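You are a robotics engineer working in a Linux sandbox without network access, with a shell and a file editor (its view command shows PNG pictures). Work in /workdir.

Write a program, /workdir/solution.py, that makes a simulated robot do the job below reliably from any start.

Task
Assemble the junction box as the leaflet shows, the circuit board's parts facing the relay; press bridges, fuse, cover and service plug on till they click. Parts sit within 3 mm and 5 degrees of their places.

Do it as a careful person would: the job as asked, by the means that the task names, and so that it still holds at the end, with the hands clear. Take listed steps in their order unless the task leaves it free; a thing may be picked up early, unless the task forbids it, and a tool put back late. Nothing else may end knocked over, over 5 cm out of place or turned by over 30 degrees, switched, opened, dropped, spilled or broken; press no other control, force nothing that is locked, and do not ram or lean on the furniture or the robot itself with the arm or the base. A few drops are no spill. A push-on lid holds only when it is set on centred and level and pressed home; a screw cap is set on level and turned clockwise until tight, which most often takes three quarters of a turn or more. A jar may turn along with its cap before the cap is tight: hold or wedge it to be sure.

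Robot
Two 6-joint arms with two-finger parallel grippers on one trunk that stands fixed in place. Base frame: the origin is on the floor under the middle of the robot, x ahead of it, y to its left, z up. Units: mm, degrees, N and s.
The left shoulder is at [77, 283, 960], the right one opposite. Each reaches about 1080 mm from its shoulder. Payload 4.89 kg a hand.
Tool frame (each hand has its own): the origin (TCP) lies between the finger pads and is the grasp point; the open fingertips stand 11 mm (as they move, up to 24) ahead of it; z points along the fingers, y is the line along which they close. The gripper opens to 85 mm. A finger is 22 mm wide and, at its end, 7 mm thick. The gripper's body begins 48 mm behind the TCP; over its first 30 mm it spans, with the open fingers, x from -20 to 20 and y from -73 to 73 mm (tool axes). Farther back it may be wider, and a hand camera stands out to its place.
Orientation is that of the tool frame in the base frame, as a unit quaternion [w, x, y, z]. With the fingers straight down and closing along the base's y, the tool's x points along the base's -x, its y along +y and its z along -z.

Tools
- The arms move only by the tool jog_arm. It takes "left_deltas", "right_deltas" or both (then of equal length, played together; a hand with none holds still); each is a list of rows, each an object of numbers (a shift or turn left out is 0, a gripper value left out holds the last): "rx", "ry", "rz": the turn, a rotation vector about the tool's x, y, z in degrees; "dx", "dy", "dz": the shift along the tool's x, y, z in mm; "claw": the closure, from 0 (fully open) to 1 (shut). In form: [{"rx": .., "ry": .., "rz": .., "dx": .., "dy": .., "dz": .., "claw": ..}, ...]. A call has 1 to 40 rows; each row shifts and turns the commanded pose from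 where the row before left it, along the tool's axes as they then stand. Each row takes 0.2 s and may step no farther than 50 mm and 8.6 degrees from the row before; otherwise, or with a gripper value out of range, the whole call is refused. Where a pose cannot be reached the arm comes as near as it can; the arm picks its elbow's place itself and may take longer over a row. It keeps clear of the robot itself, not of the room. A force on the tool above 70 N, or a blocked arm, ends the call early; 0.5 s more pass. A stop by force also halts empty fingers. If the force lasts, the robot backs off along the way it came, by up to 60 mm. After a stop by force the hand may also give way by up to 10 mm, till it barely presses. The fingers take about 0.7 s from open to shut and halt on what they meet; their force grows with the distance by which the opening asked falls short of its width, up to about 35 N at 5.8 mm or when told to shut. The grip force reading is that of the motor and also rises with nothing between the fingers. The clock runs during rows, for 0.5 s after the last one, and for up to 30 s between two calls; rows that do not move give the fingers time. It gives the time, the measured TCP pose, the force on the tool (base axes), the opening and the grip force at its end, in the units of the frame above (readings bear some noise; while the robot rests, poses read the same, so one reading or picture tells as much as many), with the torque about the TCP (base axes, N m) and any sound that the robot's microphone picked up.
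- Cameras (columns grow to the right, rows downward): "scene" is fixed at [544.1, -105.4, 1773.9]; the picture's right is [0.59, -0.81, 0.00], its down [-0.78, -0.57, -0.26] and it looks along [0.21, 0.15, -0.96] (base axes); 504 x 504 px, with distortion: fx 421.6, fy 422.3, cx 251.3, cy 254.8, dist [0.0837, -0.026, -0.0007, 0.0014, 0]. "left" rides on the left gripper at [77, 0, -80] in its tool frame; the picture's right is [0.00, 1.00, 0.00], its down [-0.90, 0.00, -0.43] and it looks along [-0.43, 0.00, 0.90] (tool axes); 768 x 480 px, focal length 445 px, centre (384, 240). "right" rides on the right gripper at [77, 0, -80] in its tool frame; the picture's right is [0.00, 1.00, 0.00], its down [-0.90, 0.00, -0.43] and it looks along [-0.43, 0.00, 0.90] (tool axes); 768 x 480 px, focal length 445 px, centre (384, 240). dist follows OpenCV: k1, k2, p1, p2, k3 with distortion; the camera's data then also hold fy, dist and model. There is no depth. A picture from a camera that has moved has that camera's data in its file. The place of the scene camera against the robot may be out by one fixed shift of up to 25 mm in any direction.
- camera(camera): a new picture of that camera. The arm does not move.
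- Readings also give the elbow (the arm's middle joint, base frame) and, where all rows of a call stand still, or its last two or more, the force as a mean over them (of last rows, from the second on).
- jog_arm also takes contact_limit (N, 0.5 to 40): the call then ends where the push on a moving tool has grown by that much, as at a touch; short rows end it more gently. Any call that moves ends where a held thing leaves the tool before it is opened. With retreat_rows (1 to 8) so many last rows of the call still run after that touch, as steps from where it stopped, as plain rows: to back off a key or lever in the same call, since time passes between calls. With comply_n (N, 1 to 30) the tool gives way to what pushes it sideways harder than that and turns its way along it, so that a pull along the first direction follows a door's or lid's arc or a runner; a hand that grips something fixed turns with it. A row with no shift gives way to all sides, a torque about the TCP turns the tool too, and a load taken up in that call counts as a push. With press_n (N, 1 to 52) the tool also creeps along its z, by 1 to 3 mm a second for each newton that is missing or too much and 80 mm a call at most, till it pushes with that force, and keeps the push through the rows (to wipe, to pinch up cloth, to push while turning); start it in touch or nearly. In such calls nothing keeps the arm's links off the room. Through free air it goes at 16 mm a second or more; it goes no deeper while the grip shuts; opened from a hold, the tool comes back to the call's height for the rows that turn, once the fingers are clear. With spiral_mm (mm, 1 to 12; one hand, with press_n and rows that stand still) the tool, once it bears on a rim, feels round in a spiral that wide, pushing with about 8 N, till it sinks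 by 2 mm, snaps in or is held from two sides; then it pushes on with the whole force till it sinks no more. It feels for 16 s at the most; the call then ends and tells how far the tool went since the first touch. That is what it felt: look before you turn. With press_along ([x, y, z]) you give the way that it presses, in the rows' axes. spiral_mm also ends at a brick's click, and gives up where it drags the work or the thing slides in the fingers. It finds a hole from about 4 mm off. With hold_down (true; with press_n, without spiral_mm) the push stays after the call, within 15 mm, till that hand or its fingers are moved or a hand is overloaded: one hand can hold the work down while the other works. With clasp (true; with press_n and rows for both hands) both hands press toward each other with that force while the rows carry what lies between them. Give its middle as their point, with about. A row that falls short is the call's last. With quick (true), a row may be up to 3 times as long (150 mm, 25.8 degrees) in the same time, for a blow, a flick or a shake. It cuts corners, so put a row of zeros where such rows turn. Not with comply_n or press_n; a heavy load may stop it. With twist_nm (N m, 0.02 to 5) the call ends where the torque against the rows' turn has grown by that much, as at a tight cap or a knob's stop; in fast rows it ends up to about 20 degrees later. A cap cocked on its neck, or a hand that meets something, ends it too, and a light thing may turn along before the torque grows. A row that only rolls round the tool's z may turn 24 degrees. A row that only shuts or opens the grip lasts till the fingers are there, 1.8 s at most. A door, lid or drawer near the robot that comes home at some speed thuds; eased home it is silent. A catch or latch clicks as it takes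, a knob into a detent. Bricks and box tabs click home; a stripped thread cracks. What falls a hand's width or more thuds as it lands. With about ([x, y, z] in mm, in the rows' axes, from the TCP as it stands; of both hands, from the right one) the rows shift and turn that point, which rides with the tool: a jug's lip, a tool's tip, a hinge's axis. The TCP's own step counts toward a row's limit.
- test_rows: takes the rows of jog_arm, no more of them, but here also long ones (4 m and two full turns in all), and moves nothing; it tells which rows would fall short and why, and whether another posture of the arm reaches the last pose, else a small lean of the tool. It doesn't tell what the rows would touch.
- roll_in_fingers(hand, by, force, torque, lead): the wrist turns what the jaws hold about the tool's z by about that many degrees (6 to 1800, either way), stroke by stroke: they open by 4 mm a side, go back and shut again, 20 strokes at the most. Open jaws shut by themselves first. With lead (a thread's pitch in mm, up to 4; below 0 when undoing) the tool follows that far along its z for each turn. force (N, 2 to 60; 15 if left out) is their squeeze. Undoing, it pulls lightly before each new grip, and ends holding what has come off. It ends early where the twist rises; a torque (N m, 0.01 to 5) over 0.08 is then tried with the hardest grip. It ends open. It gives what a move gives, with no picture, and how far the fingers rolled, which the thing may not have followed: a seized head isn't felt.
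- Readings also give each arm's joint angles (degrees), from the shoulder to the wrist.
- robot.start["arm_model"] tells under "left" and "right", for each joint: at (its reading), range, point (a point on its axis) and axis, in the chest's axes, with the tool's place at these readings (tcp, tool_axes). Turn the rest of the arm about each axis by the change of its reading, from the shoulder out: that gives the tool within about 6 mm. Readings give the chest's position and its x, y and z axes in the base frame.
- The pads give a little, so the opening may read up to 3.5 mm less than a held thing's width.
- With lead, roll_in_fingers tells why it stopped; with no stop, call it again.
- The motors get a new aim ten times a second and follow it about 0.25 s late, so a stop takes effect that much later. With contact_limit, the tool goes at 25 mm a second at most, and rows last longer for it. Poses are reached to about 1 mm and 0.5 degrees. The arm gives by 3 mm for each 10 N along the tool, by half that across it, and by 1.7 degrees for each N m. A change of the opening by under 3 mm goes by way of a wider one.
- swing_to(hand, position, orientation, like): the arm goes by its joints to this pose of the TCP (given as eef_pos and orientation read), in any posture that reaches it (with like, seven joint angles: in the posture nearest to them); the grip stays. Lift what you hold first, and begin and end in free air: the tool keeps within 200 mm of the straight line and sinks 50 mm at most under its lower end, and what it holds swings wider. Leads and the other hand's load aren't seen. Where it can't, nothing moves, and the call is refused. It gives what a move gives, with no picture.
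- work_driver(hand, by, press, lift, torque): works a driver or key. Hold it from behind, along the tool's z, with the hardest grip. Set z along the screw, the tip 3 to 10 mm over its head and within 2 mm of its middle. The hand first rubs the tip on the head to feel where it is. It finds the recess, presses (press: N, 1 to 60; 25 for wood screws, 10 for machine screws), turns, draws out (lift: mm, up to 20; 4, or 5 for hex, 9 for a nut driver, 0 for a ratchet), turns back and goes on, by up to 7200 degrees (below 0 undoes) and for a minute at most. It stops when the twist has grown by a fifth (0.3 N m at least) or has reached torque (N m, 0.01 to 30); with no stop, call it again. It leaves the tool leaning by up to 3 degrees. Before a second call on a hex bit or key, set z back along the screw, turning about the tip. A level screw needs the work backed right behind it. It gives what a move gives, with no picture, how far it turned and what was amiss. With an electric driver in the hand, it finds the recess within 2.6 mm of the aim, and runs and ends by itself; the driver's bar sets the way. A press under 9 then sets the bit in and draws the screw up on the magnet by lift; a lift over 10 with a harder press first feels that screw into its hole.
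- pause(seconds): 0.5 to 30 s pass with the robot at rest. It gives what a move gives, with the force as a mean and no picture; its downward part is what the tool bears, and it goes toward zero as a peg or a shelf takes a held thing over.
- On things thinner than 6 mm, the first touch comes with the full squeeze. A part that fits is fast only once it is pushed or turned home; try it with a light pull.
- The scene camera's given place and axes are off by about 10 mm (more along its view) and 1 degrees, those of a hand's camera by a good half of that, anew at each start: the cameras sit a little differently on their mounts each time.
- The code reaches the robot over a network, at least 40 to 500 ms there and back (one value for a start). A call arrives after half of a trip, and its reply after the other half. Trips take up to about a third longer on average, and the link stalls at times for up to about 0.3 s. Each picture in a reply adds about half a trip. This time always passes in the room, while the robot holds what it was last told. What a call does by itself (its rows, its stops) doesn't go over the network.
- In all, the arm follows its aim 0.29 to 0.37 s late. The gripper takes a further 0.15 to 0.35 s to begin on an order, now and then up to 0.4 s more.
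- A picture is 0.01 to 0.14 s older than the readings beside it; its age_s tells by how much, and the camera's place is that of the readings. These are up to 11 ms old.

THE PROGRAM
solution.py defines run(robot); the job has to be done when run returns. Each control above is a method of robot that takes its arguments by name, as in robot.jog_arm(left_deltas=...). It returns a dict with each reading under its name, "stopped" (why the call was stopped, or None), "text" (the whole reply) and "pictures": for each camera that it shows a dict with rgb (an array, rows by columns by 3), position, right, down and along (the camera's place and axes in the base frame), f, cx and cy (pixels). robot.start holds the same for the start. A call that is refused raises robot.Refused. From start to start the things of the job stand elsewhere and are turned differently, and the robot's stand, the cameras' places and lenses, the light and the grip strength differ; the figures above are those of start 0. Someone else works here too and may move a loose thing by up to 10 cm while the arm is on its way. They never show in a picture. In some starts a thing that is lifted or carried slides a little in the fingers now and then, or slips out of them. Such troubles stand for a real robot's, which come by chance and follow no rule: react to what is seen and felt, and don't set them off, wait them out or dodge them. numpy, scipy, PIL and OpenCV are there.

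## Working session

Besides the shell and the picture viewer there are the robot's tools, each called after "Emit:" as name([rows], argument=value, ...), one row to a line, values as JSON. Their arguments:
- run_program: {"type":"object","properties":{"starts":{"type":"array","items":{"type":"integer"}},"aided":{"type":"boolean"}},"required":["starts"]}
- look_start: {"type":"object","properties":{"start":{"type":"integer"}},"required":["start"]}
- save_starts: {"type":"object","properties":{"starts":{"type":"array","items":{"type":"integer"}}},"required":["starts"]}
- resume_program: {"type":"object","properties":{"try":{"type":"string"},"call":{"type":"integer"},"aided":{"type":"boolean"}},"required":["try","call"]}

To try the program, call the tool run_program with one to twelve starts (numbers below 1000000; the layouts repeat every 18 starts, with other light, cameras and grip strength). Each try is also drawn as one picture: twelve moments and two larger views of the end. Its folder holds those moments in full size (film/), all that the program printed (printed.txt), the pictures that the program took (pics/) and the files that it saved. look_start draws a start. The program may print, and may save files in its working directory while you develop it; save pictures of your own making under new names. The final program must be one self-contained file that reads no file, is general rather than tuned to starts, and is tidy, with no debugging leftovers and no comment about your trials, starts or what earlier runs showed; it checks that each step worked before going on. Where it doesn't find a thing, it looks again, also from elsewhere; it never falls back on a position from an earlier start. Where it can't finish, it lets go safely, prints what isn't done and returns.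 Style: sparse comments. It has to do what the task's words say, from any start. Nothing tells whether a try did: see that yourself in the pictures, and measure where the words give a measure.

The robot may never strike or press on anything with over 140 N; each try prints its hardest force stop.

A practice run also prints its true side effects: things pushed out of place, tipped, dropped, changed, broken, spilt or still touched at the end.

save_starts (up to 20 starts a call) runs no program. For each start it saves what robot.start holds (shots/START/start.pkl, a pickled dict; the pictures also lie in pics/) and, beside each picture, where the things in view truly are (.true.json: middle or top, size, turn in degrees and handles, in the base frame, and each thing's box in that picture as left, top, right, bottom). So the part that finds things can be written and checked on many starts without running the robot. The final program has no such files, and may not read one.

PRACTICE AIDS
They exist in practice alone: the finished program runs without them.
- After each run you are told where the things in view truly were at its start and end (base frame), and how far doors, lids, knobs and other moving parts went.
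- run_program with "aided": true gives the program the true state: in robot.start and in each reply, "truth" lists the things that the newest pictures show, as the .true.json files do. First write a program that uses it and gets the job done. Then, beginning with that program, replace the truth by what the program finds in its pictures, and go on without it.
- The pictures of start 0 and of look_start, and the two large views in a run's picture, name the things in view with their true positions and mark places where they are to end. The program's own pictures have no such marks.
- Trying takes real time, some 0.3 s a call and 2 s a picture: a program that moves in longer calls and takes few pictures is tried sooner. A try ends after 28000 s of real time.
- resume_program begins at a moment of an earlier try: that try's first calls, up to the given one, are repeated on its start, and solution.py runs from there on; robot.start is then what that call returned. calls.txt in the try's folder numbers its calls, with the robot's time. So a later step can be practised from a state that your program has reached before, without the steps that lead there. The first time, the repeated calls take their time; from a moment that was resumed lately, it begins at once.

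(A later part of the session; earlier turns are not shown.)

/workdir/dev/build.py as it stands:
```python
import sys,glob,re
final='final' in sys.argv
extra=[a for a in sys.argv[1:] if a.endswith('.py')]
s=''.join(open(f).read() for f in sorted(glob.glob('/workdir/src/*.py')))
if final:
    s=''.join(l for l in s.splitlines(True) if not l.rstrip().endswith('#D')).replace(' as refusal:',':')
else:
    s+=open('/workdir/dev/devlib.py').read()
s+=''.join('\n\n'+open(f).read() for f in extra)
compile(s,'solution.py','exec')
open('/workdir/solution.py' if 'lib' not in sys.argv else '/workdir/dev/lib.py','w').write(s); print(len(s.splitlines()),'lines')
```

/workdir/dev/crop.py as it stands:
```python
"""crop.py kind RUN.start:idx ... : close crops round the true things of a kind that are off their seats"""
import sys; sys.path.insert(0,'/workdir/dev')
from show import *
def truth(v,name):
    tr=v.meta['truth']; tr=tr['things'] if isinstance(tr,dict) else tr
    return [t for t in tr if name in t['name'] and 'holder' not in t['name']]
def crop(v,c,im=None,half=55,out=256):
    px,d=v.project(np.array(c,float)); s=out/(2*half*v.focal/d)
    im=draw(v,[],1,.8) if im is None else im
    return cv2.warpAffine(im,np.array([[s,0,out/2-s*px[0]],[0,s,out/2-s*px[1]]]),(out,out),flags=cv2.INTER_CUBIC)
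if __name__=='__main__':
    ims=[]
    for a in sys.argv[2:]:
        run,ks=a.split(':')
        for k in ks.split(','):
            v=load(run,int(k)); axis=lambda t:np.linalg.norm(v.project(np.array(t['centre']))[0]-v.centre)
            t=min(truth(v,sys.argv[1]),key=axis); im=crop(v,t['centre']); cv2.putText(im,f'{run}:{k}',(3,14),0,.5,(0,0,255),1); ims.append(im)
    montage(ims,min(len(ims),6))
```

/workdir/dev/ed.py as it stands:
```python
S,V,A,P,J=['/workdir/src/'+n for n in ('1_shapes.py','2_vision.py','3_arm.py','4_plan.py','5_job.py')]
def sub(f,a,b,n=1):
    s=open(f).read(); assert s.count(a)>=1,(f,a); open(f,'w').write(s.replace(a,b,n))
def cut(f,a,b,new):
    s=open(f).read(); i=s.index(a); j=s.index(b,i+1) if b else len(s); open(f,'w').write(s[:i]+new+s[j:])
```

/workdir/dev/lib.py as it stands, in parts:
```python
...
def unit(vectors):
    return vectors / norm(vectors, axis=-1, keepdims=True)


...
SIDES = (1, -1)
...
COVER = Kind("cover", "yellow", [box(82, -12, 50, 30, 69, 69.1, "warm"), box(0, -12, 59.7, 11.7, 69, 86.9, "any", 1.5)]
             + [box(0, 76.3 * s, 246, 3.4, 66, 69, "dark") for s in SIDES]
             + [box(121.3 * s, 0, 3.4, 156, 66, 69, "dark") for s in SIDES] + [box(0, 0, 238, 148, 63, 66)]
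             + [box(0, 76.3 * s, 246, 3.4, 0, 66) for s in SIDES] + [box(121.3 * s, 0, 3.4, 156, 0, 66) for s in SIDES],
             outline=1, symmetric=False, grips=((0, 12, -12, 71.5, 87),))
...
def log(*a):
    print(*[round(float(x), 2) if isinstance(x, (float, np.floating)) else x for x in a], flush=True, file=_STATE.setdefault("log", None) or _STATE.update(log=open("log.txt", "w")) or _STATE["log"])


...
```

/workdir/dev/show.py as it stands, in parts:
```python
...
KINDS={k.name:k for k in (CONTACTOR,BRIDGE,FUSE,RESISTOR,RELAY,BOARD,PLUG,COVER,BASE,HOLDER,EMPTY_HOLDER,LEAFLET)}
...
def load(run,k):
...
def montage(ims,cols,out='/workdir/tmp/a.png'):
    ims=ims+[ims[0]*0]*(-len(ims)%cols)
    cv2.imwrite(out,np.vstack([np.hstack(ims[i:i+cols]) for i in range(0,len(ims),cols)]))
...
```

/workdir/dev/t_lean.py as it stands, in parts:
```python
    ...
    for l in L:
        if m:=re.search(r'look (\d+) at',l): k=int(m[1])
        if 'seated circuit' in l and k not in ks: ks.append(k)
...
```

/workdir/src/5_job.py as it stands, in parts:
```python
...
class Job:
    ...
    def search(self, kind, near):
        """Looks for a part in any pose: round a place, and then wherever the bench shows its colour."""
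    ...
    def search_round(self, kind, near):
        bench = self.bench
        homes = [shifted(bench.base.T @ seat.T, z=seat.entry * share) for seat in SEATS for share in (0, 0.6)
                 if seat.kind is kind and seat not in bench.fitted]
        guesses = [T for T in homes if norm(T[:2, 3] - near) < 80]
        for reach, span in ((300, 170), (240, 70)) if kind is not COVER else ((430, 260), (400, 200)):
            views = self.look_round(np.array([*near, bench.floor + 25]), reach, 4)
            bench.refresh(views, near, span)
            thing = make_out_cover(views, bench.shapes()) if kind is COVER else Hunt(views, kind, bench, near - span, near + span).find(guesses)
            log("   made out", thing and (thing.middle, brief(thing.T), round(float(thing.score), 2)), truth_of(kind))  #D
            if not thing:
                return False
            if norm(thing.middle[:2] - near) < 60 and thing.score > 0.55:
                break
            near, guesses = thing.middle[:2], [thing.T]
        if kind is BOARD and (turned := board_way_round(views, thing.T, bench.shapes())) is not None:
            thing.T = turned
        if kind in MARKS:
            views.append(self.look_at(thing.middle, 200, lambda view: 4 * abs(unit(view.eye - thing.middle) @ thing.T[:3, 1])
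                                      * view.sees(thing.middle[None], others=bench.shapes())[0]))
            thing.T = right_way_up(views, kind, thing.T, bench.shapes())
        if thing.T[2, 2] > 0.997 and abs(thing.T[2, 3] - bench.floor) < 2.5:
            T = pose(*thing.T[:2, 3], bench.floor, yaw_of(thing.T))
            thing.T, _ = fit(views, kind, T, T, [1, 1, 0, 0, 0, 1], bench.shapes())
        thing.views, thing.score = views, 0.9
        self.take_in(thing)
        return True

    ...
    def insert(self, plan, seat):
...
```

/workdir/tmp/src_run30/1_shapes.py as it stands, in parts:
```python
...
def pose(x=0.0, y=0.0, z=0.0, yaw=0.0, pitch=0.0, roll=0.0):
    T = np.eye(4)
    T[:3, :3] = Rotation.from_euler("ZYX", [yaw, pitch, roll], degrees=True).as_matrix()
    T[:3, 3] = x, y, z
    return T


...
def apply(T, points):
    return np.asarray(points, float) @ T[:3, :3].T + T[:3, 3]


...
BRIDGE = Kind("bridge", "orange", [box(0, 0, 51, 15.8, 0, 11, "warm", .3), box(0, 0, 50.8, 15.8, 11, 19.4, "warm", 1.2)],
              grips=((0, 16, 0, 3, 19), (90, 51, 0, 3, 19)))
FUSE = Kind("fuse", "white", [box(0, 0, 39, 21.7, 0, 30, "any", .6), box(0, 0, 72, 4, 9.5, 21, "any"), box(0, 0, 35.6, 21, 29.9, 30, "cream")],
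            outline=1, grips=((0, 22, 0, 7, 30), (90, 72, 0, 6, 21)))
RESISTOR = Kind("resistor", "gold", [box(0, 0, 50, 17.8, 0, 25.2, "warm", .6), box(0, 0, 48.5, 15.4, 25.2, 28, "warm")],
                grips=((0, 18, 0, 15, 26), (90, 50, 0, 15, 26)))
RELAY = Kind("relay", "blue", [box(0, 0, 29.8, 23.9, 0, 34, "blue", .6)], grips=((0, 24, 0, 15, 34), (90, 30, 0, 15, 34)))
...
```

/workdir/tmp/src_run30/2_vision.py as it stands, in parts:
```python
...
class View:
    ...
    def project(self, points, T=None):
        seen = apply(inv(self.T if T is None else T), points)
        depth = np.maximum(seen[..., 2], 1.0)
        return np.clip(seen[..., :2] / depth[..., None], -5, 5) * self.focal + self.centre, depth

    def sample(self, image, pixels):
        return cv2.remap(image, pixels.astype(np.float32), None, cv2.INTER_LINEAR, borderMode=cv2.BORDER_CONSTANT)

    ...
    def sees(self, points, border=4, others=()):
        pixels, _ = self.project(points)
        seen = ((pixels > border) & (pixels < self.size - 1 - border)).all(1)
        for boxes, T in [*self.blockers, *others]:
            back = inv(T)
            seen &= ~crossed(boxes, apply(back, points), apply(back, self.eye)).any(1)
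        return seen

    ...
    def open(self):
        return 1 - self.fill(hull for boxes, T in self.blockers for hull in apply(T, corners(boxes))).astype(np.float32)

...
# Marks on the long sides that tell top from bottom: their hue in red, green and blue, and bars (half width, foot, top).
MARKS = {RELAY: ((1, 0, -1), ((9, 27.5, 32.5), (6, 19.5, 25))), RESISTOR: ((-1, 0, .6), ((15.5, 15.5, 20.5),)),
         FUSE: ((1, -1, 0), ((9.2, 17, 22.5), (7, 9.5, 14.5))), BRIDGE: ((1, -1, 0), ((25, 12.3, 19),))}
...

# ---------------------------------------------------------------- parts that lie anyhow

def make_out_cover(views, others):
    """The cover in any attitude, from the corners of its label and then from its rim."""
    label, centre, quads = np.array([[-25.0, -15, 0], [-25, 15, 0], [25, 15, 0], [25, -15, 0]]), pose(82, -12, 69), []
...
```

```bash
cd /workdir && python3 dev/build.py lib && cat > tmp/fz.py <<'E'
import sys; sys.path.insert(0,'/workdir/dev')
from crop import *
ims=[]
for run,k in (('31.112',79),('31.112',90),('30.105',49),('30.105',60),('30.101',59),('30.103',73),('25.5',53),('26.4',100)):
    v=load(run,k); t=truth(v,'fuse')[0]; im=crop(v,t['centre'],half=42,out=380); cv2.putText(im,f'{run}:{k} tilt {t["tilt"]}',(3,14),0,.5,(0,0,255),1); ims.append(im)
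montage(ims,4)
E
python3 tmp/fz.py
```

```text
2146 lines
```

View /workdir/tmp/a.png

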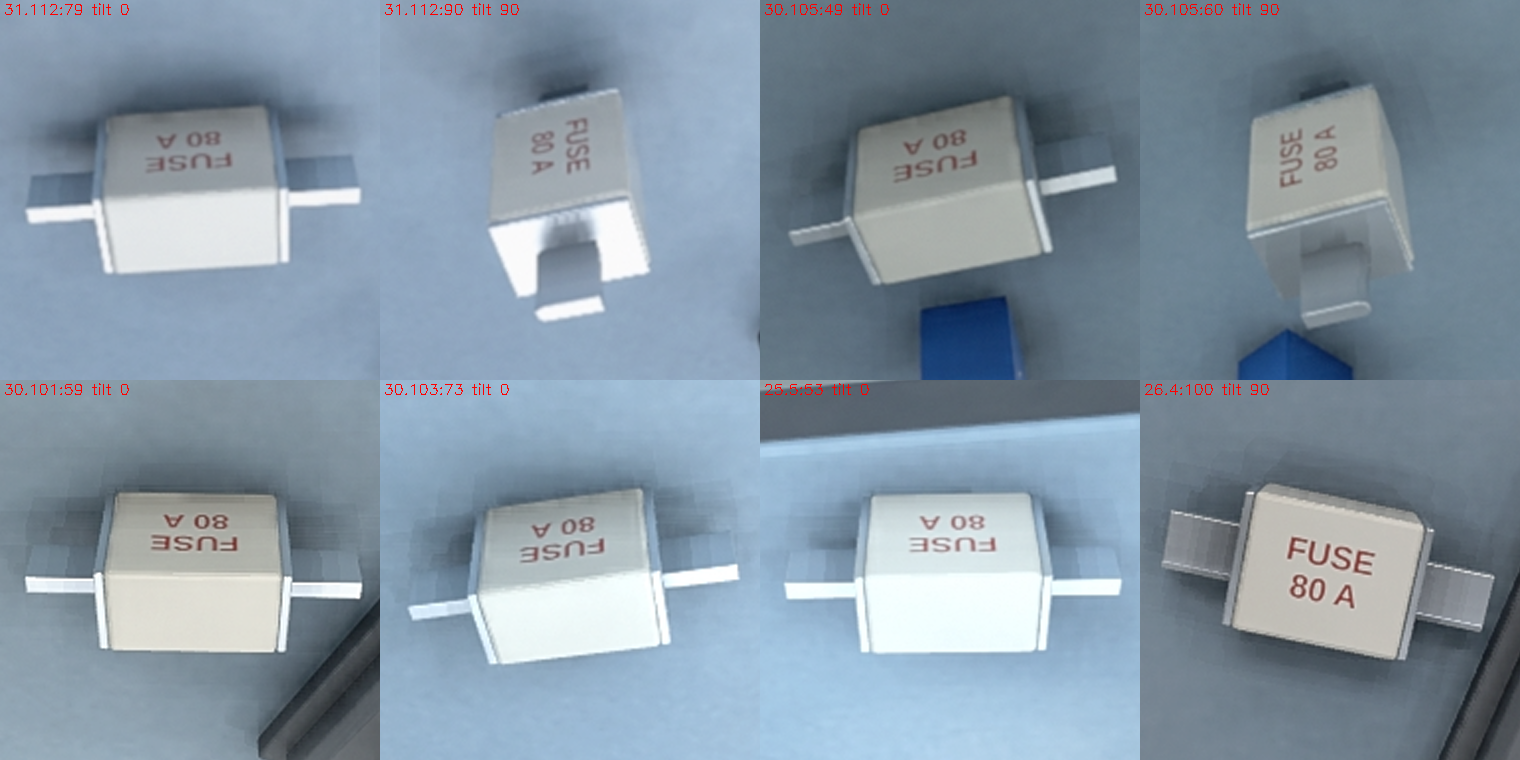

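```bash
cd /workdir && cat > tmp/wayup.py <<'E'
import sys,re,glob,os; sys.path.insert(0,'/workdir/dev')
from crop import *
cases=[]
for f in sorted(glob.glob('/workdir/runs/0[23]*/log.txt')):
    L=open(f).read().split('\n'); d=os.path.basename(os.path.dirname(f)); run=f"{int(d[:3])}.{d.split('start')[1]}"
    for i,l in enumerate(L):
        if 'way up' in l:
            k=int(re.search(r'look (\d+)',L[i-1]).group(1)); m=next(x for x in L[i::-1] if 'made out' in x)
            v=[float(x) for x in re.findall(r'array\(\[(.*?)\]\)',m)[1].split(',')]
            T=pose(*v); mid=np.array([float(x) for x in re.findall(r'array\(\[(.*?)\]\)',m)[0].split(',')])
            kind=min((FUSE,RELAY,RESISTOR,BRIDGE),key=lambda K:norm(apply(T,K.middle)-mid))
            tr=min(eval(m.split('TRUE ')[1]) or [None],key=lambda t:t and norm(np.array(t[0])-mid))
            cases.append((run,k,kind.name,T,tr,l.strip()))
pickle.dump(cases,open('/workdir/tmp/wayup.pkl','wb'))
ims=[]
for run,k,name,T,tr,l in cases:
    kind=KINDS[name]; v=load(run,k); side=np.sign((v.eye-apply(T,kind.middle))@T[:3,1])
    x,z=np.meshgrid(np.arange(-28,28,.25),np.arange(36,-2,-.25))
    p=apply(T,np.c_[-side*x.ravel(),0*x.ravel()+side*kind.boxes[0,4],z.ravel()])
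    im=v.sample(v.rgb,v.project(p)[0].reshape(*x.shape,2))[...,::-1].astype(np.uint8).copy()
    cv2.putText(im,f'{run}:{k} {tr and tr[2]}',(3,14),0,.45,(0,0,255),1); ims.append(im)
montage(ims,7)
print(len(cases))
E
python3 tmp/wayup.py
```

```text
31
```

View /workdir/tmp/a.png

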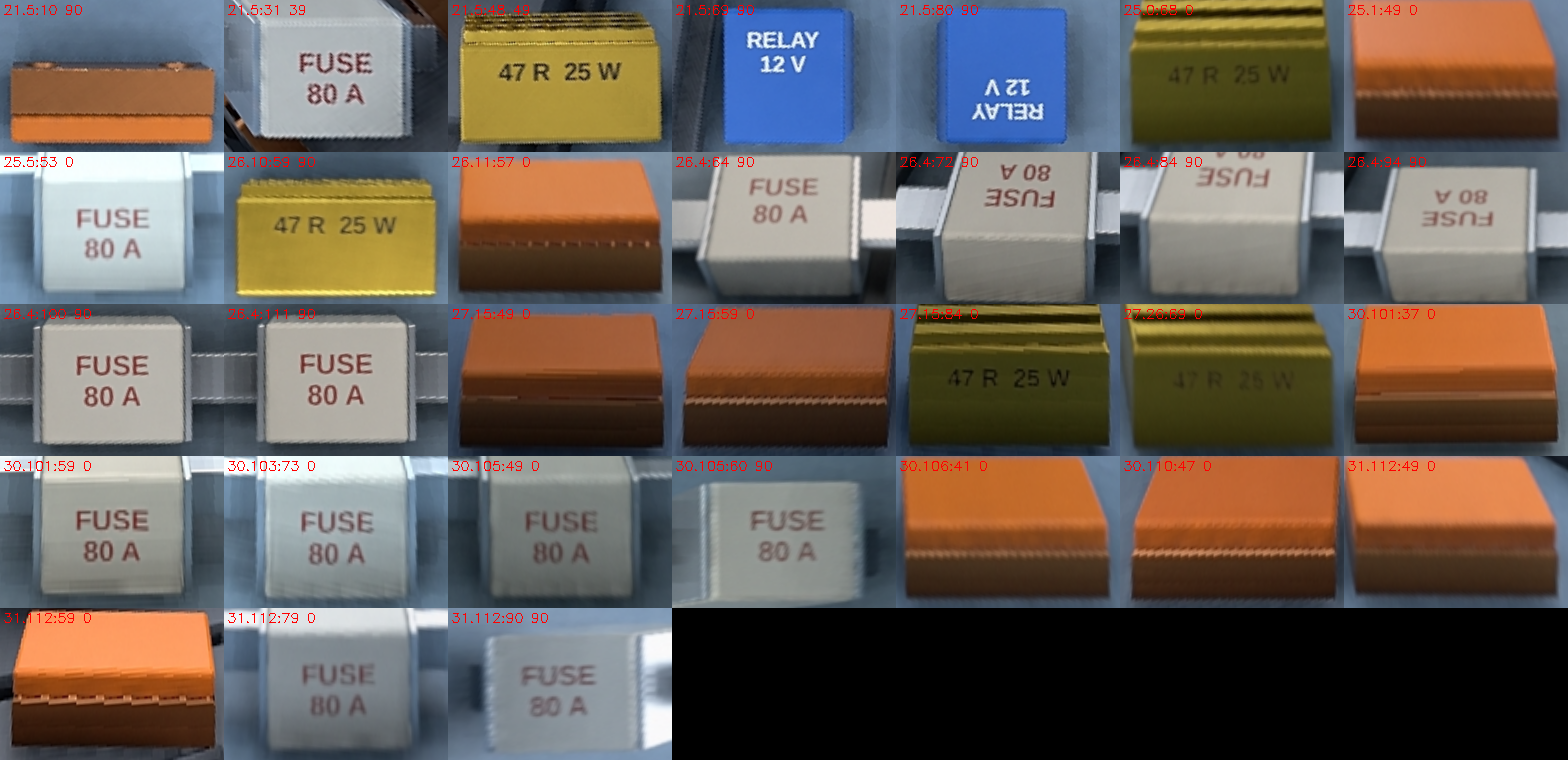

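```bash
cd /workdir && sed -n 488,496p src/2_vision.py && cat > tmp/e1.py <<'E'
from ed import *
cut(V,'MARKS = {RELAY','\n\n\n# ---------------------------------------------------------------- parts that lie anyhow','''MARKS = {RELAY: ((1, 0, -1), (("RELAY", 9, 27.2 - 3.7, 28.3), ("12 V", 5.7, 17.3, 21.8))), RESISTOR: ((-1, -1, .6), (("47 R  25 W", 15.3, 15.7, 20.2),)),
         FUSE: ((1, -1, 0), (("FUSE", 9.1, 17.2, 22.3), ("80 A", 7.1, 9.4, 14.5))), BRIDGE: ((1, -1, 0), (("-", 30, 12.3, 19),))}


def inked(lines, x, z):
    """How much ink lines of lettering put on points of a side."""
    ink = 0
    for text, half, foot, top in lines:
        sheet = cv2.putText(np.zeros((90, 400), np.uint8), text, (20, 60), cv2.FONT_HERSHEY_SIMPLEX, 1.5, 1, 5)
        left, upper, length, height = cv2.boundingRect(sheet)
        ink += cv2.remap(cv2.GaussianBlur(np.float32(sheet), (0, 0), height / 10), np.float32(left + length * (x / half + 1) / 2),
                         np.float32(upper + height * (top - z) / (top - foot)), cv2.INTER_LINEAR)
    return ink


def right_way_up(views, kind, T, others):
    """Of a pose and its upturned twin, the one that the marks agree with."""
    (hue, lines), (length, width), height = MARKS[kind], kind.boxes[0, 3:5], kind.size[2]
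    x, z = (a.ravel() for a in np.meshgrid(np.arange(4 - length, length - 4, 0.5), np.arange(3, height - 3, 0.5)))
    shifts = np.array(list(product(np.arange(-1.5, 1.6, 0.5), repeat=2)))
    inks = inked(lines, x + shifts[:, :1], z + shifts[:, 1:])
    twins, scores = (T, T @ pose(z=height, roll=180)), np.zeros(2)
    for (k, twin), view, side in product(enumerate(twins), views, SIDES):
        points = apply(twin, np.c_[-side * x, 0 * x + side * width, z])
        facing = unit(view.eye - points[0]) @ twin[:3, 1] * side
        if facing > 0.2 and (seen := view.sees(points, others=others)).mean() > 0.8:
            shade = np.log(view.sample(view.rgb, view.project(points)[0][None])[0] + 4) @ hue
            scores[k] += facing ** 2 * np.corrcoef(shade[seen], inks[:, seen])[0, 1:].max()
    log("   way up", scores)  #D
    return twins[scores.argmax()]''')
E
PYTHONPATH=dev python3 tmp/e1.py; sed -n 490,530p src/2_vision.py; python3 dev/build.py lib; cat > tmp/wayup2.py <<'E'
import sys; sys.path.insert(0,'/workdir/dev')
from crop import *
import lib
out=[]
lib.log=lambda *a: out.append(a[1])
for run,k,name,T,tr,l in sorted(pickle.load(open('/workdir/tmp/wayup.pkl','rb')),key=lambda c:c[2]):
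    views=[load(run,j) for j in range(k-4,k+1)]
    others=[(t.kind.boxes,t.T) for t in views[-1].things if t.kind is not COVER]
    lib.right_way_up(views,KINDS[name],T,others)
    print(run,k,name,tr and tr[2],l,out[-1])
E
python3 tmp/wayup2.py
```

```text
    shown = [max(connector_shown(view, way, others) for view in views) for way in ways]
    log("   way round", np.array(shown))  #D
    return ways[np.argmax(shown)] if max(shown) > sorted(shown)[-2] + 0.18 else None


# Marks on the long sides that tell top from bottom: their hue in red, green and blue, and bars (half width, foot, top).
MARKS = {RELAY: ((1, 0, -1), ((9, 27.5, 32.5), (6, 19.5, 25))), RESISTOR: ((-1, 0, .6), ((15.5, 15.5, 20.5),)),
         FUSE: ((1, -1, 0), ((9.2, 17, 22.5), (7, 9.5, 14.5))), BRIDGE: ((1, -1, 0), ((25, 12.3, 19),))}

    return ways[np.argmax(shown)] if max(shown) > sorted(shown)[-2] + 0.18 else None


# Marks on the long sides that tell top from bottom: their hue in red, green and blue, and bars (half width, foot, top).
MARKS = {RELAY: ((1, 0, -1), (("RELAY", 9, 27.2 - 3.7, 28.3), ("12 V", 5.7, 17.3, 21.8))), RESISTOR: ((-1, -1, .6), (("47 R  25 W", 15.3, 15.7, 20.2),)),
         FUSE: ((1, -1, 0), (("FUSE", 9.1, 17.2, 22.3), ("80 A", 7.1, 9.4, 14.5))), BRIDGE: ((1, -1, 0), (("-", 30, 12.3, 19),))}


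def inked(lines, x, z):
    """How much ink lines of lettering put on points of a side."""
    ink = 0
    for text, half, foot, top in lines:
        sheet = cv2.putText(np.zeros((90, 400), np.uint8), text, (20, 60), cv2.FONT_HERSHEY_SIMPLEX, 1.5, 1, 5)
        left, upper, length, height = cv2.boundingRect(sheet)
        ink += cv2.remap(cv2.GaussianBlur(np.float32(sheet), (0, 0), height / 10), np.float32(left + length * (x / half + 1) / 2),
                         np.float32(upper + height * (top - z) / (top - foot)), cv2.INTER_LINEAR)
    return ink


def right_way_up(views, kind, T, others):
    """Of a pose and its upturned twin, the one that the marks agree with."""
    (hue, lines), (length, width), height = MARKS[kind], kind.boxes[0, 3:5], kind.size[2]
    x, z = (a.ravel() for a in np.meshgrid(np.arange(4 - length, length - 4, 0.5), np.arange(3, height - 3, 0.5)))
    shifts = np.array(list(product(np.arange(-1.5, 1.6, 0.5), repeat=2)))
    inks = inked(lines, x + shifts[:, :1], z + shifts[:, 1:])
    twins, scores = (T, T @ pose(z=height, roll=180)), np.zeros(2)
    for (k, twin), view, side in product(enumerate(twins), views, SIDES):
        points = apply(twin, np.c_[-side * x, 0 * x + side * width, z])
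        facing = unit(view.eye - points[0]) @ twin[:3, 1] * side
        if facing > 0.2 and (seen := view.sees(points, others=others)).mean() > 0.8:
            shade = np.log(view.sample(view.rgb, view.project(points)[0][None])[0] + 4) @ hue
            scores[k] += facing ** 2 * np.corrcoef(shade[seen], inks[:, seen])[0, 1:].max()
    log("   way up", scores)  #D
    return twins[scores.argmax()]


# ---------------------------------------------------------------- parts that lie anyhow

def make_out_cover(views, others):
    """The cover in any attitude, from the corners of its label and then from its rim."""
    label, centre, quads = np.array([[-25.0, -15, 0], [-25, 15, 0], [25, 15, 0], [25, -15, 0]]), pose(82, -12, 69), []
2157 lines
21.5 10 bridge 90 way up [-1.39  3.11] [-1.14  3.11]
25.1 49 bridge 0 way up [ 0.54 -0.27] [ 0.57 -0.22]
26.11 57 bridge 0 way up [ 0.72 -0.23] [ 0.79 -0.17]
27.15 49 bridge 0 way up [ 0.82 -0.32] [ 0.87 -0.26]
27.15 59 bridge 0 way up [ 0.52 -0.27] [ 0.53 -0.24]
30.101 37 bridge 0 way up [ 0.54 -0.22] [ 0.65 -0.17]
30.106 41 bridge 0 way up [ 0.84 -0.28] [ 0.92 -0.21]
30.110 47 bridge 0 way up [ 0.48 -0.25] [ 0.5  -0.21]
31.112 49 bridge 0 way up [ 0.84 -0.37] [ 0.92 -0.28]
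31.112 59 bridge 0 way up [ 0.3  -0.12] [ 0.28 -0.09]
21.5 31 fuse 39 way up [0.57 0.47] [0.67 0.46]
25.5 53 fuse 0 way up [0.7  0.66] [0.82 0.69]
26.4 64 fuse 90 way up [0.8  0.38] [0.84 0.56]
26.4 72 fuse 90 way up [ 0.05 -0.11] [ 0.12 -0.11]
26.4 84 fuse 90 way up [ 0.07 -0.06] [ 0.11 -0.05]
26.4 94 fuse 90 way up [0.9  0.43] [0.84 0.52]
26.4 100 fuse 90 way up [3.16 1.86] [3.74 2.29]
26.4 111 fuse 90 way up [2.87 1.44] [3.36 1.95]
30.101 59 fuse 0 way up [0.42 0.39] [0.51 0.42]
30.103 73 fuse 0 way up [0.73 0.7 ] [0.83 0.71]
30.105 49 fuse 0 way up [0.45 0.46] [0.51 0.46]
30.105 60 fuse 90 way up [0.69 0.46] [0.75 0.45]
31.112 79 fuse 0 way up [0.38 0.4 ] [0.45 0.41]
31.112 90 fuse 90 way up [0.47 0.4 ] [0.55 0.51]
21.5 69 relay 90 way up [ 1.17 -0.68] [ 3.35 -0.71]
21.5 80 relay 90 way up [-0.74  1.21] [-0.72  3.12]
21.5 48 resistor 49 way up [ 1.2  -0.22] [ 1.36 -0.15]
25.0 68 resistor 0 way up [0.2  0.07] [0.14 0.11]
26.10 59 resistor 90 way up [ 2.44 -0.45] [ 3.   -0.48]
27.15 84 resistor 0 way up [0.29 0.1 ] [0.26 0.14]
27.26 69 resistor 0 way up [0.28 0.11] [0.15 0.14]
```

```bash
cd /workdir && cat > tmp/wayup3.py <<'E'
import sys; sys.path.insert(0,'/workdir/dev')
from crop import *
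print(cv2.__version__)
ims=[]
for run,k,name,T,tr,l in pickle.load(open('/workdir/tmp/wayup.pkl','rb')):
    if (run,k) not in (('26.4',100),('31.112',79),('26.10',59),('27.26',69),('21.5',69),('25.0',68)): continue
    kind=KINDS[name]; v=load(run,k); side=np.sign((v.eye-apply(T,kind.middle))@T[:3,1])
    x,z=np.meshgrid(np.arange(-20,20,.1),np.arange(32,2,-.1))
    p=apply(T,np.c_[-side*x.ravel(),0*x.ravel()+side*kind.boxes[0,4],z.ravel()])
    im=v.sample(v.rgb,v.project(p)[0].reshape(*x.shape,2))
    sh=np.log(im+4)@MARKS[kind][0]; sh=(sh-sh[60:-60,80:-80].mean())/sh[60:-60,80:-80].std()
    ink=inked(MARKS[kind][1],x,z)
    ims.append(np.uint8(np.clip(np.dstack([ink*255,sh*50+80,sh*50+80]),0,255)))
montage(ims,3)
E
python3 tmp/wayup3.py
```

```text
4.12.0
```

View /workdir/tmp/a.png

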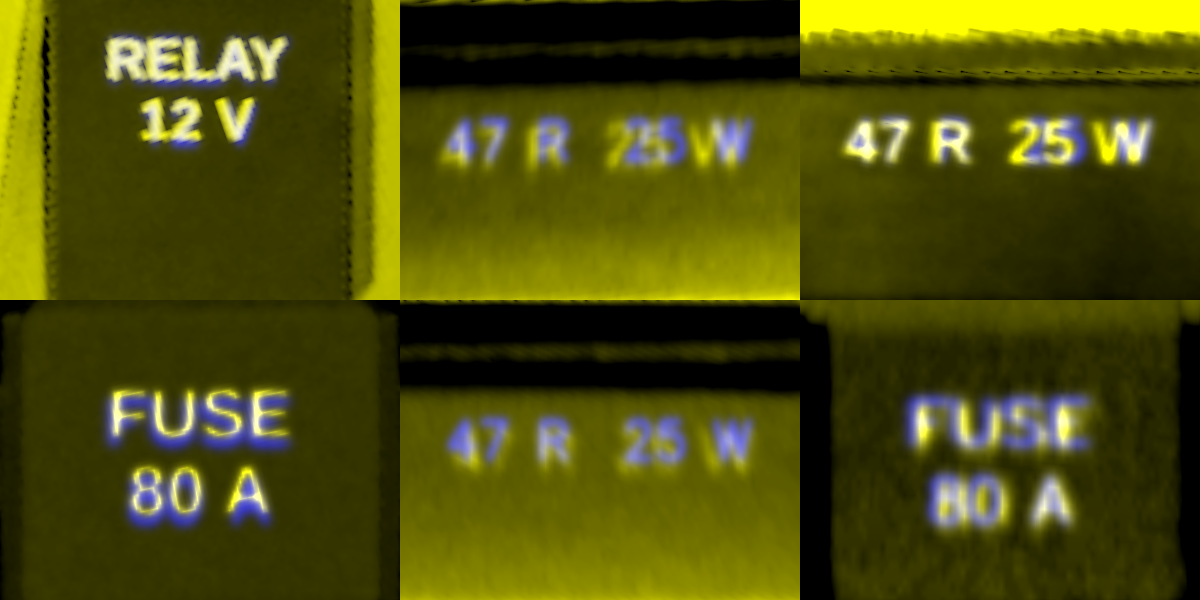

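```bash
cd /workdir && cat > tmp/e1.py <<'E'
from ed import *
cut(V,'# Marks on the long sides','\n\n\n# ---------------------------------------------------------------- parts that lie anyhow','''# Marks on the long sides that tell top from bottom: their hue in red, green and blue, and lines (text, half length, foot, top).
MARKS = {RELAY: ((1, 0, -1), (("RELAY", 9, 23.7, 28.4), ("12 V", 5.7, 17.6, 22.2))),
         RESISTOR: ((-1, -1, .6), (("47 R  25 W", 15.3, 15.5, 20.1),)),
         FUSE: ((1, -1, 0), (("FUSE", 9.1, 17.4, 22.4), ("80 A", 7.1, 9.6, 14.6))),
         BRIDGE: ((1, -1, 0), (("-", 30, 12.3, 19),))}


def inked(lines, x, z):
    """How much ink lines of lettering put on points of a side."""
    ink = 0
    for text, half, foot, top in lines:
        sheet = cv2.putText(np.zeros((90, 400), np.uint8), text, (20, 60), cv2.FONT_HERSHEY_SIMPLEX, 1.5, 1, 5)
        left, upper, length, height = cv2.boundingRect(sheet)
        ink += cv2.remap(cv2.GaussianBlur(np.float32(sheet), (0, 0), height / 10), np.float32(left + length * (x / half + 1) / 2),
                         np.float32(upper + height * (top - z) / (top - foot)), cv2.INTER_LINEAR)
    return ink


def right_way_up(views, kind, T, others):
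    """Of a pose and its upturned twin, the one that the marks agree with."""
    (hue, lines), (length, width), height = MARKS[kind], kind.boxes[0, 3:5], kind.size[2]
    x, z = np.meshgrid(np.arange(4 - length, length - 4, 0.5), np.arange(3, height - 4, 0.5))

    def detail(picture):
        return (picture - gaussian_filter(picture, 40 if kind is BRIDGE else SIG)).ravel()

    inks = np.array([detail(inked(lines, x + dx, z + dz)) for dx, dz in product(np.arange(-1.5, 1.6, 0.5), repeat=2)])
    twins, scores = (T, T @ pose(z=height, roll=180)), np.zeros(2)
    for (k, twin), view, side in product(enumerate(twins), views, SIDES):
        points = apply(twin, np.dstack([-side * x, 0 * x + side * width, z]))
        facing = unit(view.eye - points[0, 0]) @ twin[:3, 1] * side
        if facing > 0.2 and (seen := view.sees(points.reshape(-1, 3), others=others)).mean() > 0.8:
            shade = detail(np.log(view.sample(view.rgb, view.project(points)[0]) + 4) @ hue)
            scores[k] += facing ** 2 * np.corrcoef(shade[seen], inks[:, seen])[0, 1:].max()
    log("   way up", scores)  #D
    return twins[scores.argmax()]''')
E
PYTHONPATH=dev python3 tmp/e1.py;  python3 dev/build.py lib; cat > tmp/wayup2.py <<'E'
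import sys; sys.path.insert(0,'/workdir/dev')
from crop import *
import lib
out=[]
lib.log=lambda *a: out.append(a[1])
for run,k,name,T,tr,l in sorted(pickle.load(open('/workdir/tmp/wayup.pkl','rb')),key=lambda c:c[2]):
    views=[load(run,j) for j in range(k-4,k+1)]
    others=[(t.kind.boxes,t.T) for t in views[-1].things if t.kind is not COVER]
    for lib.SIG in (2,3,5): lib.right_way_up(views,KINDS[name],T,others)
    print(run,k,name,tr and tr[2],l,*out[-3:])
E
python3 tmp/wayup2.py
```

```text
2162 lines
21.5 10 bridge 90 way up [-1.39  3.11] [-0.98  3.06] [-0.98  3.06] [-0.98  3.06]
25.1 49 bridge 0 way up [ 0.54 -0.27] [ 0.55 -0.18] [ 0.55 -0.18] [ 0.55 -0.18]
26.11 57 bridge 0 way up [ 0.72 -0.23] [ 0.77 -0.16] [ 0.77 -0.16] [ 0.77 -0.16]
27.15 49 bridge 0 way up [ 0.82 -0.32] [ 0.84 -0.22] [ 0.84 -0.22] [ 0.84 -0.22]
27.15 59 bridge 0 way up [ 0.52 -0.27] [ 0.52 -0.2 ] [ 0.52 -0.2 ] [ 0.52 -0.2 ]
30.101 37 bridge 0 way up [ 0.54 -0.22] [ 0.61 -0.17] [ 0.61 -0.17] [ 0.61 -0.17]
30.106 41 bridge 0 way up [ 0.84 -0.28] [ 0.9  -0.19] [ 0.9  -0.19] [ 0.9  -0.19]
30.110 47 bridge 0 way up [ 0.48 -0.25] [ 0.48 -0.18] [ 0.48 -0.18] [ 0.48 -0.18]
31.112 49 bridge 0 way up [ 0.84 -0.37] [ 0.91 -0.24] [ 0.91 -0.24] [ 0.91 -0.24]
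31.112 59 bridge 0 way up [ 0.3  -0.12] [ 0.22 -0.08] [ 0.22 -0.08] [ 0.22 -0.08]
21.5 31 fuse 39 way up [0.57 0.47] [0.48 0.09] [0.54 0.15] [0.6  0.26]
25.5 53 fuse 0 way up [0.7  0.66] [0.57 0.22] [0.65 0.31] [0.73 0.44]
26.4 64 fuse 90 way up [0.8  0.38] [0.25 0.26] [0.32 0.34] [0.49 0.5 ]
26.4 72 fuse 90 way up [ 0.05 -0.11] [0.06 0.02] [0.05 0.03] [-0.02  0.02]
26.4 84 fuse 90 way up [ 0.07 -0.06] [0.08 0.06] [0.1  0.06] [0.11 0.09]
26.4 94 fuse 90 way up [0.9  0.43] [0.3  0.23] [0.37 0.31] [0.56 0.42]
26.4 100 fuse 90 way up [3.16 1.86] [3.15 0.5 ] [3.36 0.78] [3.56 1.29]
26.4 111 fuse 90 way up [2.87 1.44] [2.8  0.35] [2.98 0.59] [3.17 1.01]
30.101 59 fuse 0 way up [0.42 0.39] [0.36 0.11] [0.4  0.16] [0.45 0.25]
30.103 73 fuse 0 way up [0.73 0.7 ] [0.58 0.2 ] [0.66 0.28] [0.75 0.43]
30.105 49 fuse 0 way up [0.45 0.46] [0.34 0.13] [0.39 0.19] [0.45 0.28]
30.105 60 fuse 90 way up [0.69 0.46] [0.56 0.1 ] [0.62 0.16] [0.69 0.27]
31.112 79 fuse 0 way up [0.38 0.4 ] [0.31 0.13] [0.35 0.18] [0.4  0.25]
31.112 90 fuse 90 way up [0.47 0.4 ] [0.35 0.21] [0.41 0.27] [0.48 0.36]
21.5 69 relay 90 way up [ 1.17 -0.68] [2.81 0.03] [3.02 0.04] [3.18 0.02]
21.5 80 relay 90 way up [-0.74  1.21] [0.04 2.61] [0.04 2.78] [0.02 2.91]
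21.5 48 resistor 49 way up [ 1.2  -0.22] [0.74 0.03] [0.94 0.03] [1.21 0.04]
25.0 68 resistor 0 way up [0.2  0.07] [0.21 0.01] [0.25 0.  ] [ 0.32 -0.01]
26.10 59 resistor 90 way up [ 2.44 -0.45] [1.87 0.09] [2.26 0.1 ] [2.73 0.09]
27.15 84 resistor 0 way up [0.29 0.1 ] [0.3  0.01] [0.36 0.01] [ 0.46 -0.  ]
27.26 69 resistor 0 way up [0.28 0.11] [0.18 0.02] [0.22 0.01] [ 0.29 -0.01]
```

```bash
cd /workdir && cat > tmp/e1.py <<'E'
from ed import *
sub(V,'40 if kind is BRIDGE else SIG','40 if kind is BRIDGE else 2')
sub(V,'''    twins, scores = (T, T @ pose(z=height, roll=180)), np.zeros(2)
''','''    twins = T, T @ pose(z=height, roll=180)
    scores = np.array([0.02 * twin[2, 2] for twin in twins])
''')
E
PYTHONPATH=dev python3 tmp/e1.py; grep -B8 "is not where it was" runs/03[01]*/log.txt runs/02[5-7]*/log.txt | grep -v "look " | grep -v maybe | grep -E "direct|staged|measured|TROUBLE" | cut -c1-150 | sed 's|runs/||; s|/log.txt||' | tr -s ' ' | head -90; sed -n '/def note(self/,/def note_large/p' src/4_plan.py;  sed -n '/^def spot_parts/,/^def spot_base/p' src/2_vision.py | head -80
```

```text
030_start101-bridge at K1 right grip 0 direct [ 836.6 -296.8 741.1 153.2 0. 0. ]
030_start101- measured [ 837.1 -296.6 741.1 153.6 0. 0. ] share 1.0 moved [-0. 0. 0. -0. 0. 0.]
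030_start101- measured [ 837.1 -296.6 741.1 153.6 0. 0. ] share 1.0 moved [-0. 0. 0. -0. 0. 0.]
030_start101- measured [ 837.1 -296.6 741.1 153.6 0. 0. ] share 0.0 moved [0. 0. 0. 0. 0. 0.]
030_start101:TROUBLE the bridge is not where it was
030_start103-contactor K2 right grip 48 staged [1059.6 -73.6 740.7 35.2 0. 0. ]
030_start103- measured [1059.2 -73.9 740.7 35.6 0. 0. ] share 0.05 moved [-0.6 0. 0. 0.4 0. 0. ]
030_start103:TROUBLE the contactor is not where it was
030_start103-fuse right grip 0 direct [ 928.9 -228.2 740.7 143.9 0. 0. ]
030_start103- measured [ 937.8 -235. 740.7 143.6 0. 0. ] share 0.69 moved [-0.1 -0. 0. 0. 0. 0. ]
030_start103- measured [ 937.8 -235. 740.7 143.6 0. 0. ] share 0.69 moved [-0.1 -0. 0. 0. 0. 0. ]
030_start103- measured [ 938.1 -235.3 740.7 143.7 0. 0. ] share 0.45 moved [-0.5 0.1 0. 0.2 0. 0. ]
030_start103:TROUBLE the fuse is not where it was
030_start105-fuse left grip 0 direct [ 582.9 -164.3 740.6 73.8 0. 0. ]
030_start105- measured [ 582.9 -163.5 740.6 73.8 0. 0. ] share 0.99 moved [0. 0. 0. 0. 0. 0.]
030_start105- measured [ 582.9 -163.5 740.6 73.8 0. 0. ] share 0.99 moved [0. 0. 0. 0. 0. 0.]
030_start105- measured [ 582.7 -160.2 740.6 75.3 0. 0. ] share 0.14 moved [3.1 1.1 0. 1.5 0. 0. ]
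030_start105:TROUBLE the fuse is not where it was
030_start106-bridge at K1 right grip 0 direct [ 690.6 -208.8 740.6 32.2 0. 0. ]
030_start106- measured [ 690.3 -208.5 740.6 32. 0. 0. ] share 1.0 moved [-0. 0. 0. -0. 0. 0.]
030_start106- measured [ 690.3 -208.5 740.6 32. 0. 0. ] share 1.0 moved [-0. 0. 0. -0. 0. 0.]
030_start106- measured [ 690.3 -208.5 740.6 32. 0. 0. ] share 0.0 moved [-0. -0. 0. 0. 0. 0.]
030_start106:TROUBLE the bridge is not where it was
030_start109-contactor K1 right grip 0 direct [ 725.1 -293.3 740.7 169. 0. 0. ]
030_start109- measured [ 725.2 -293.6 740.7 168.8 0. 0. ] share 1.0 moved [-0. 0. 0. -0. 0. 0.]
030_start109- measured [ 725.2 -293.6 740.7 168.8 0. 0. ] share 1.0 moved [-0. 0. 0. -0. 0. 0.]
030_start109- measured [ 727.7 -294.7 740.7 168.7 0. 0. ] share 0.02 moved [-2.7 0.5 0. -0.2 0. 0. ]
030_start109:TROUBLE the contactor is not where it was
031_start112-bridge at K1 left grip 0 direct [ 705.3 -107.3 740.2 35.4 0. 0. ]
031_start112- measured [ 705.1 -108. 740.2 35.5 0. 0. ] share 1.0 moved [-0. -0. 0. 0. 0. 0.]
031_start112- measured [ 705.1 -108. 740.2 35.5 0. 0. ] share 1.0 moved [-0. -0. 0. 0. 0. 0.]
031_start112- measured [ 705.1 -108. 740.2 35.5 0. 0. ] share 0.0 moved [-0. 0. 0. -0. 0. 0.]
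031_start112:TROUBLE the bridge is not where it was
031_start112-fuse left grip 0 direct [809.4 -92.2 740.2 109.2 0. 0. ]
031_start112- measured [ 813. -102. 740.2 109. 0. 0. ] share 0.61 moved [-0. -0. 0. 0. 0. 0.]
031_start112- measured [ 813. -102. 740.2 109. 0. 0. ] share 0.61 moved [-0. -0. 0. 0. 0. 0.]
031_start112- measured [ 813. -101.6 740.2 109. 0. 0. ] share 0.46 moved [ 0.4 -0.1 0. -0. 0. 0. ]
031_start112:TROUBLE the fuse is not where it was
025_start0-resistor left grip 42 staged [1014. -10.6 739.9 151.1 0. 0. ]
025_start0- measured [1014.8 -10.7 739.9 150.7 0. 0. ] share 0.69 moved [-0.7 -0.3 0. -0.4 0. 0. ]
025_start0- measured [1014.8 -10.7 739.9 150.7 0. 0. ] share 0.69 moved [-0.7 -0.3 0. -0.4 0. 0. ]
025_start0- measured [1014.8 -10.7 739.9 150.7 0. 0. ] share 0.0 moved [ 0. -0. 0. 0. 0. 0.]
025_start0:TROUBLE the resistor is not where it was
025_start1-contactor K1 right grip 0 direct [ 725.3 -294.3 740.8 168.8 0. 0. ]
025_start1- measured [ 725.2 -293.9 740.8 169. 0. 0. ] share 0.97 moved [-0. -0. 0. 0. 0. 0.]
025_start1- measured [ 725.2 -293.9 740.8 169. 0. 0. ] share 0.97 moved [-0. -0. 0. 0. 0. 0.]
025_start1- measured [ 725.2 -293.8 740.8 169. 0. 0. ] share 0.0 moved [-0. -0.1 0. -0. 0. 0. ]
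025_start1:TROUBLE the contactor is not where it was
025_start5-fuse right grip 0 direct [563.1 145. 741. 92.3 0. 0. ]
025_start5- measured [561.9 144.5 741. 92.2 0. 0. ] share 0.98 moved [-0. 0. 0. -0. 0. 0.]
025_start5- measured [561.9 144.5 741. 92.2 0. 0. ] share 0.98 moved [-0. 0. 0. -0. 0. 0.]
025_start5- measured [566.9 145.7 741. 92.3 0. 0. ] share 0.02 moved [ 1. -5.1 0. 0.1 0. 0. ]
025_start5:TROUBLE the fuse is not where it was
026_start11-bridge at K2 right grip 0 direct [614.4 -64.6 741.1 161.9 0. 0. ]
026_start11- measured [614.7 -64.3 741.1 161.8 0. 0. ] share 1.0 moved [ 0. 0. 0. -0. 0. 0.]
026_start11- measured [614.7 -64.3 741.1 161.8 0. 0. ] share 1.0 moved [ 0. 0. 0. -0. 0. 0.]
026_start11- measured [614.7 -64.3 741.1 161.8 0. 0. ] share 0.0 moved [ 0. 0. 0. -0. 0. 0.]
026_start11:TROUBLE the bridge is not where it was
026_start6-circuit board left grip 0 direct [699.9 112.1 746.9 173.9 0.4 5.3]
026_start6- measured [699.9 111.7 746.9 174.3 0.3 4.9] share 0.5 moved [-0. 0.4 0. 0.4 -0. -0.5]
026_start6- measured [699.8 111.8 746.9 173.9 0.3 5.6] share 0.51 moved [ 0. 0.3 0. 0. -0.1 0.3]
026_start6- measured [700. 111.2 747.2 173.7 0.4 5.6] share 0.21 moved [-0.3 0.6 0.2 -0.3 0. 0. ]
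026_start6:TROUBLE the circuit board is not where it was
027_start12-contactor K2 right grip 0 direct [ 890.4 -317.7 740.1 104.7 0. 0. ]
027_start12- measured [ 890.4 -316.7 740.1 104.7 0. 0. ] share 0.94 moved [ 0. 0. 0. -0. 0. 0.]
027_start12- measured [ 890.4 -316.7 740.1 104.7 0. 0. ] share 0.94 moved [ 0. 0. 0. -0. 0. 0.]
027_start12- measured [ 889.6 -321.5 740.1 104.6 0. 0. ] share 0.07 moved [-4.4 2. 0. -0.1 0. 0. ]
027_start12:TROUBLE the contactor is not where it was
027_start15-resistor right grip 0 direct [ 627.6 -385.5 740.9 145.5 0. 0. ]
027_start15- measured [ 627.3 -386.3 740.9 145.6 0. 0. ] share 0.75 moved [ 0. 0. 0. -0. 0. 0.]
027_start15- measured [ 627.3 -386.3 740.9 145.6 0. 0. ] share 0.75 moved [ 0. 0. 0. -0. 0. 0.]
027_start15- measured [ 627.3 -386.3 740.9 145.6 0. 0. ] share 0.0 moved [ 0. 0. 0. -0. 0. 0.]
027_start15:TROUBLE the resistor is not where it was
027_start17-contactor K2 right grip 0 direct [ 752.1 -360. 740. -2.8 0. 0. ]
027_start17- measured [ 752.3 -360.1 740. -3. 0. 0. ] share 1.0 moved [ 0. -0. 0. -0.1 0. 0. ]
027_start17- measured [ 752.3 -360.1 740. -3. 0. 0. ] share 1.0 moved [ 0. -0. 0. -0.1 0. 0. ]
027_start17- measured [ 752.4 -359.9 740. -3.1 0. 0. ] share 0.0 moved [ 0.2 0.2 0. -0. 0. 0. ]
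027_start17:TROUBLE the contactor is not where it was
027_start26-resistor right grip 0 direct [ 739.5 -448.3 741.2 93.2 0. 0. ]
027_start26- measured [ 737.9 -452. 741.2 92.4 0. 0. ] share 0.79 moved [-0. -0. 0. 0. 0. 0.]
027_start26- measured [ 737.9 -452. 741.2 92.4 0. 0. ] share 0.79 moved [-0. -0. 0. 0. 0. 0.]
027_start26- measured [ 737.9 -452. 741.2 92.4 0. 0. ] share 0.0 moved [ 0. 0. 0. -0. 0. 0.]
027_start26:TROUBLE the resistor is not where it was
    def note(self, view, seen, kinds, low, high):
        """Takes in what a picture shows, and doubts what it should show but does not."""
        for old in [thing for thing in self.loose if thing.kind in kinds and self.stands(thing)]:
            again = [new for new in seen if new.kind is old.kind and norm(new.middle - old.middle) < min(old.kind.radius, 30)]
            if again:
                new = again[0]
                seen.remove(new)
                if new.score > old.score - 0.15:
                    flip = new.kind.symmetric and apart(old.T, new.T)[1] > 90
                    old.T = new.T @ pose(yaw=180 * flip)
                old.score = max(old.score, new.score)
            elif ((low + 40 < old.middle[:2]) & (old.middle[:2] < high - 40)).all() \
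                    and view.sees(apply(old.T, old.kind.points), 12, self.shapes([old])).all():
                old.score -= 0.25
        self.loose = [thing for thing in self.loose if thing.score > 0.3] + seen
        for kind in kinds:
            for thing in self.all_of(kind)[self.wanted().count(kind):]:
                if thing.score < 0.7:
                    self.loose.remove(thing)

    def note_large(self, view):
def spot_parts(view, kinds, floor, low, high, hidden=(), others=()):
    """Small things on the bench; where two kinds claim a place, the likelier one has it."""
    found = []
    for kind in kinds:
        for thing in spot(view, kind, floor, low, high, hidden):
            if view.sees(apply(thing.T, kind.points)).mean() > 0.85 and on_bench(view, thing):
                thing.T, share = fit([view], kind, thing.T, thing.T, [3, 3, 0, 0, 0, 4], others)
                thing.score = (thing.score + share) / 2
                if thing.score > 0.45 and shaded_like(view, thing):
                    found.append(thing)
    kept, taken = [], np.zeros(view.open.shape, bool)
    for thing in sorted(found, key=lambda thing: -thing.score):
        covered = view.covered(thing)
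        if taken[covered].mean() < 0.25:
            kept.append(thing)
            taken |= covered
    return kept


def shaded_like(view, thing):
    """Tells apart the kinds that share a hue."""
    red, blue, light = view.tones[view.covered(thing)].T
    if thing.kind is CONTACTOR:
        return np.mean(light < -0.6) > 0.12
    if thing.kind is FUSE:
        return np.mean(light < -0.6) < 0.08 and np.mean(light > 0.1) > 0.25
    green = np.mean((red < -0.15) & (blue < -0.08))
    if thing.kind is RELAY:
        return green < 0.03 and np.mean(light > -0.55) > 0.25
    return thing.kind is not HOLDER or green > 0.02


def hulls(thing, grow=0.0):
    boxes = thing.kind.boxes + np.r_[-grow, -grow, 0, grow, grow, grow, np.zeros(4)]
    return list(apply(thing.T, corners(boxes)))


def on_bench(view, thing):
    """Whether bench shows round a thing."""
    angles = np.linspace(0, 2 * np.pi, 24, endpoint=False)
    ring = np.vstack([thing.middle + (thing.kind.radius + out) * np.c_[np.cos(angles), np.sin(angles), 0 * angles] for out in (8, 25)])
    ring = ring[view.sees(ring)]
    return len(ring) > 8 and view.sample(view.mask("bench"), view.project(ring)[0][None]).mean() > 0.25


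# ---------------------------------------------------------------- fitting outlines to edges

def outline_points(view, boxes, T, others):
    """Points on the visible outlines of a shape's boxes, with their outward normals in the picture."""
    found = []
    for k, b in enumerate(boxes):
        if np.isnan(b[7]):
            continue
        core = b[:3] + b[6] + CORNERS * (b[3:6] - b[:3] - 2 * b[6])
        pixels, _ = view.project(apply(T, core))
        hull = cv2.convexHull(pixels.astype(np.float32), returnPoints=False)[:, 0]
        for i, j in zip(hull, np.roll(hull, -1)):
            along = pixels[j] - pixels[i]
            length = norm(along)
            count = int(np.clip((length - 4) / 4, 1, 45))
            if length > 3:
                normal = np.array([along[1], -along[0]]) / length
                normal *= np.sign(normal @ (pixels[i] - pixels.mean(0)))
                share = (2 + (np.arange(count)[:, None] + 0.5) * (length - 4) / count) / length
                found.append(np.c_[core[i] + share * (core[j] - core[i]), np.tile([*normal, k], (count, 1))])
    found = np.vstack(found + [np.zeros((0, 6))])
    points, normals, owner = found[:, :3], found[:, 3:5], found[:, 5].astype(int)
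    eye = apply(inv(T), view.eye)
    hit = crossed(boxes, points, eye, 0.3 + 2 * boxes[owner, 6:7])
    hit[np.arange(len(owner)), owner] = False
    seen = ~hit.any(1) & view.sees(apply(T, points), 6, others)

    # An outline against another box of the same tint does not show.
    pixels, depth = view.project(apply(T, points))
    beside = pixels + normals * (2 + boxes[owner, 6] * view.focal / depth)[:, None]
    rays = apply(inv(T) @ view.T, np.c_[(beside - view.centre) / view.focal, np.ones(len(owner))] * 2000)
    same = (boxes[owner, None, 7:] == boxes[None, :, 7:]).all(2)
    seen &= ~(crossed(boxes, rays, eye) & same).any(1)
    return points[seen], normals[seen], boxes[owner[seen]]
```

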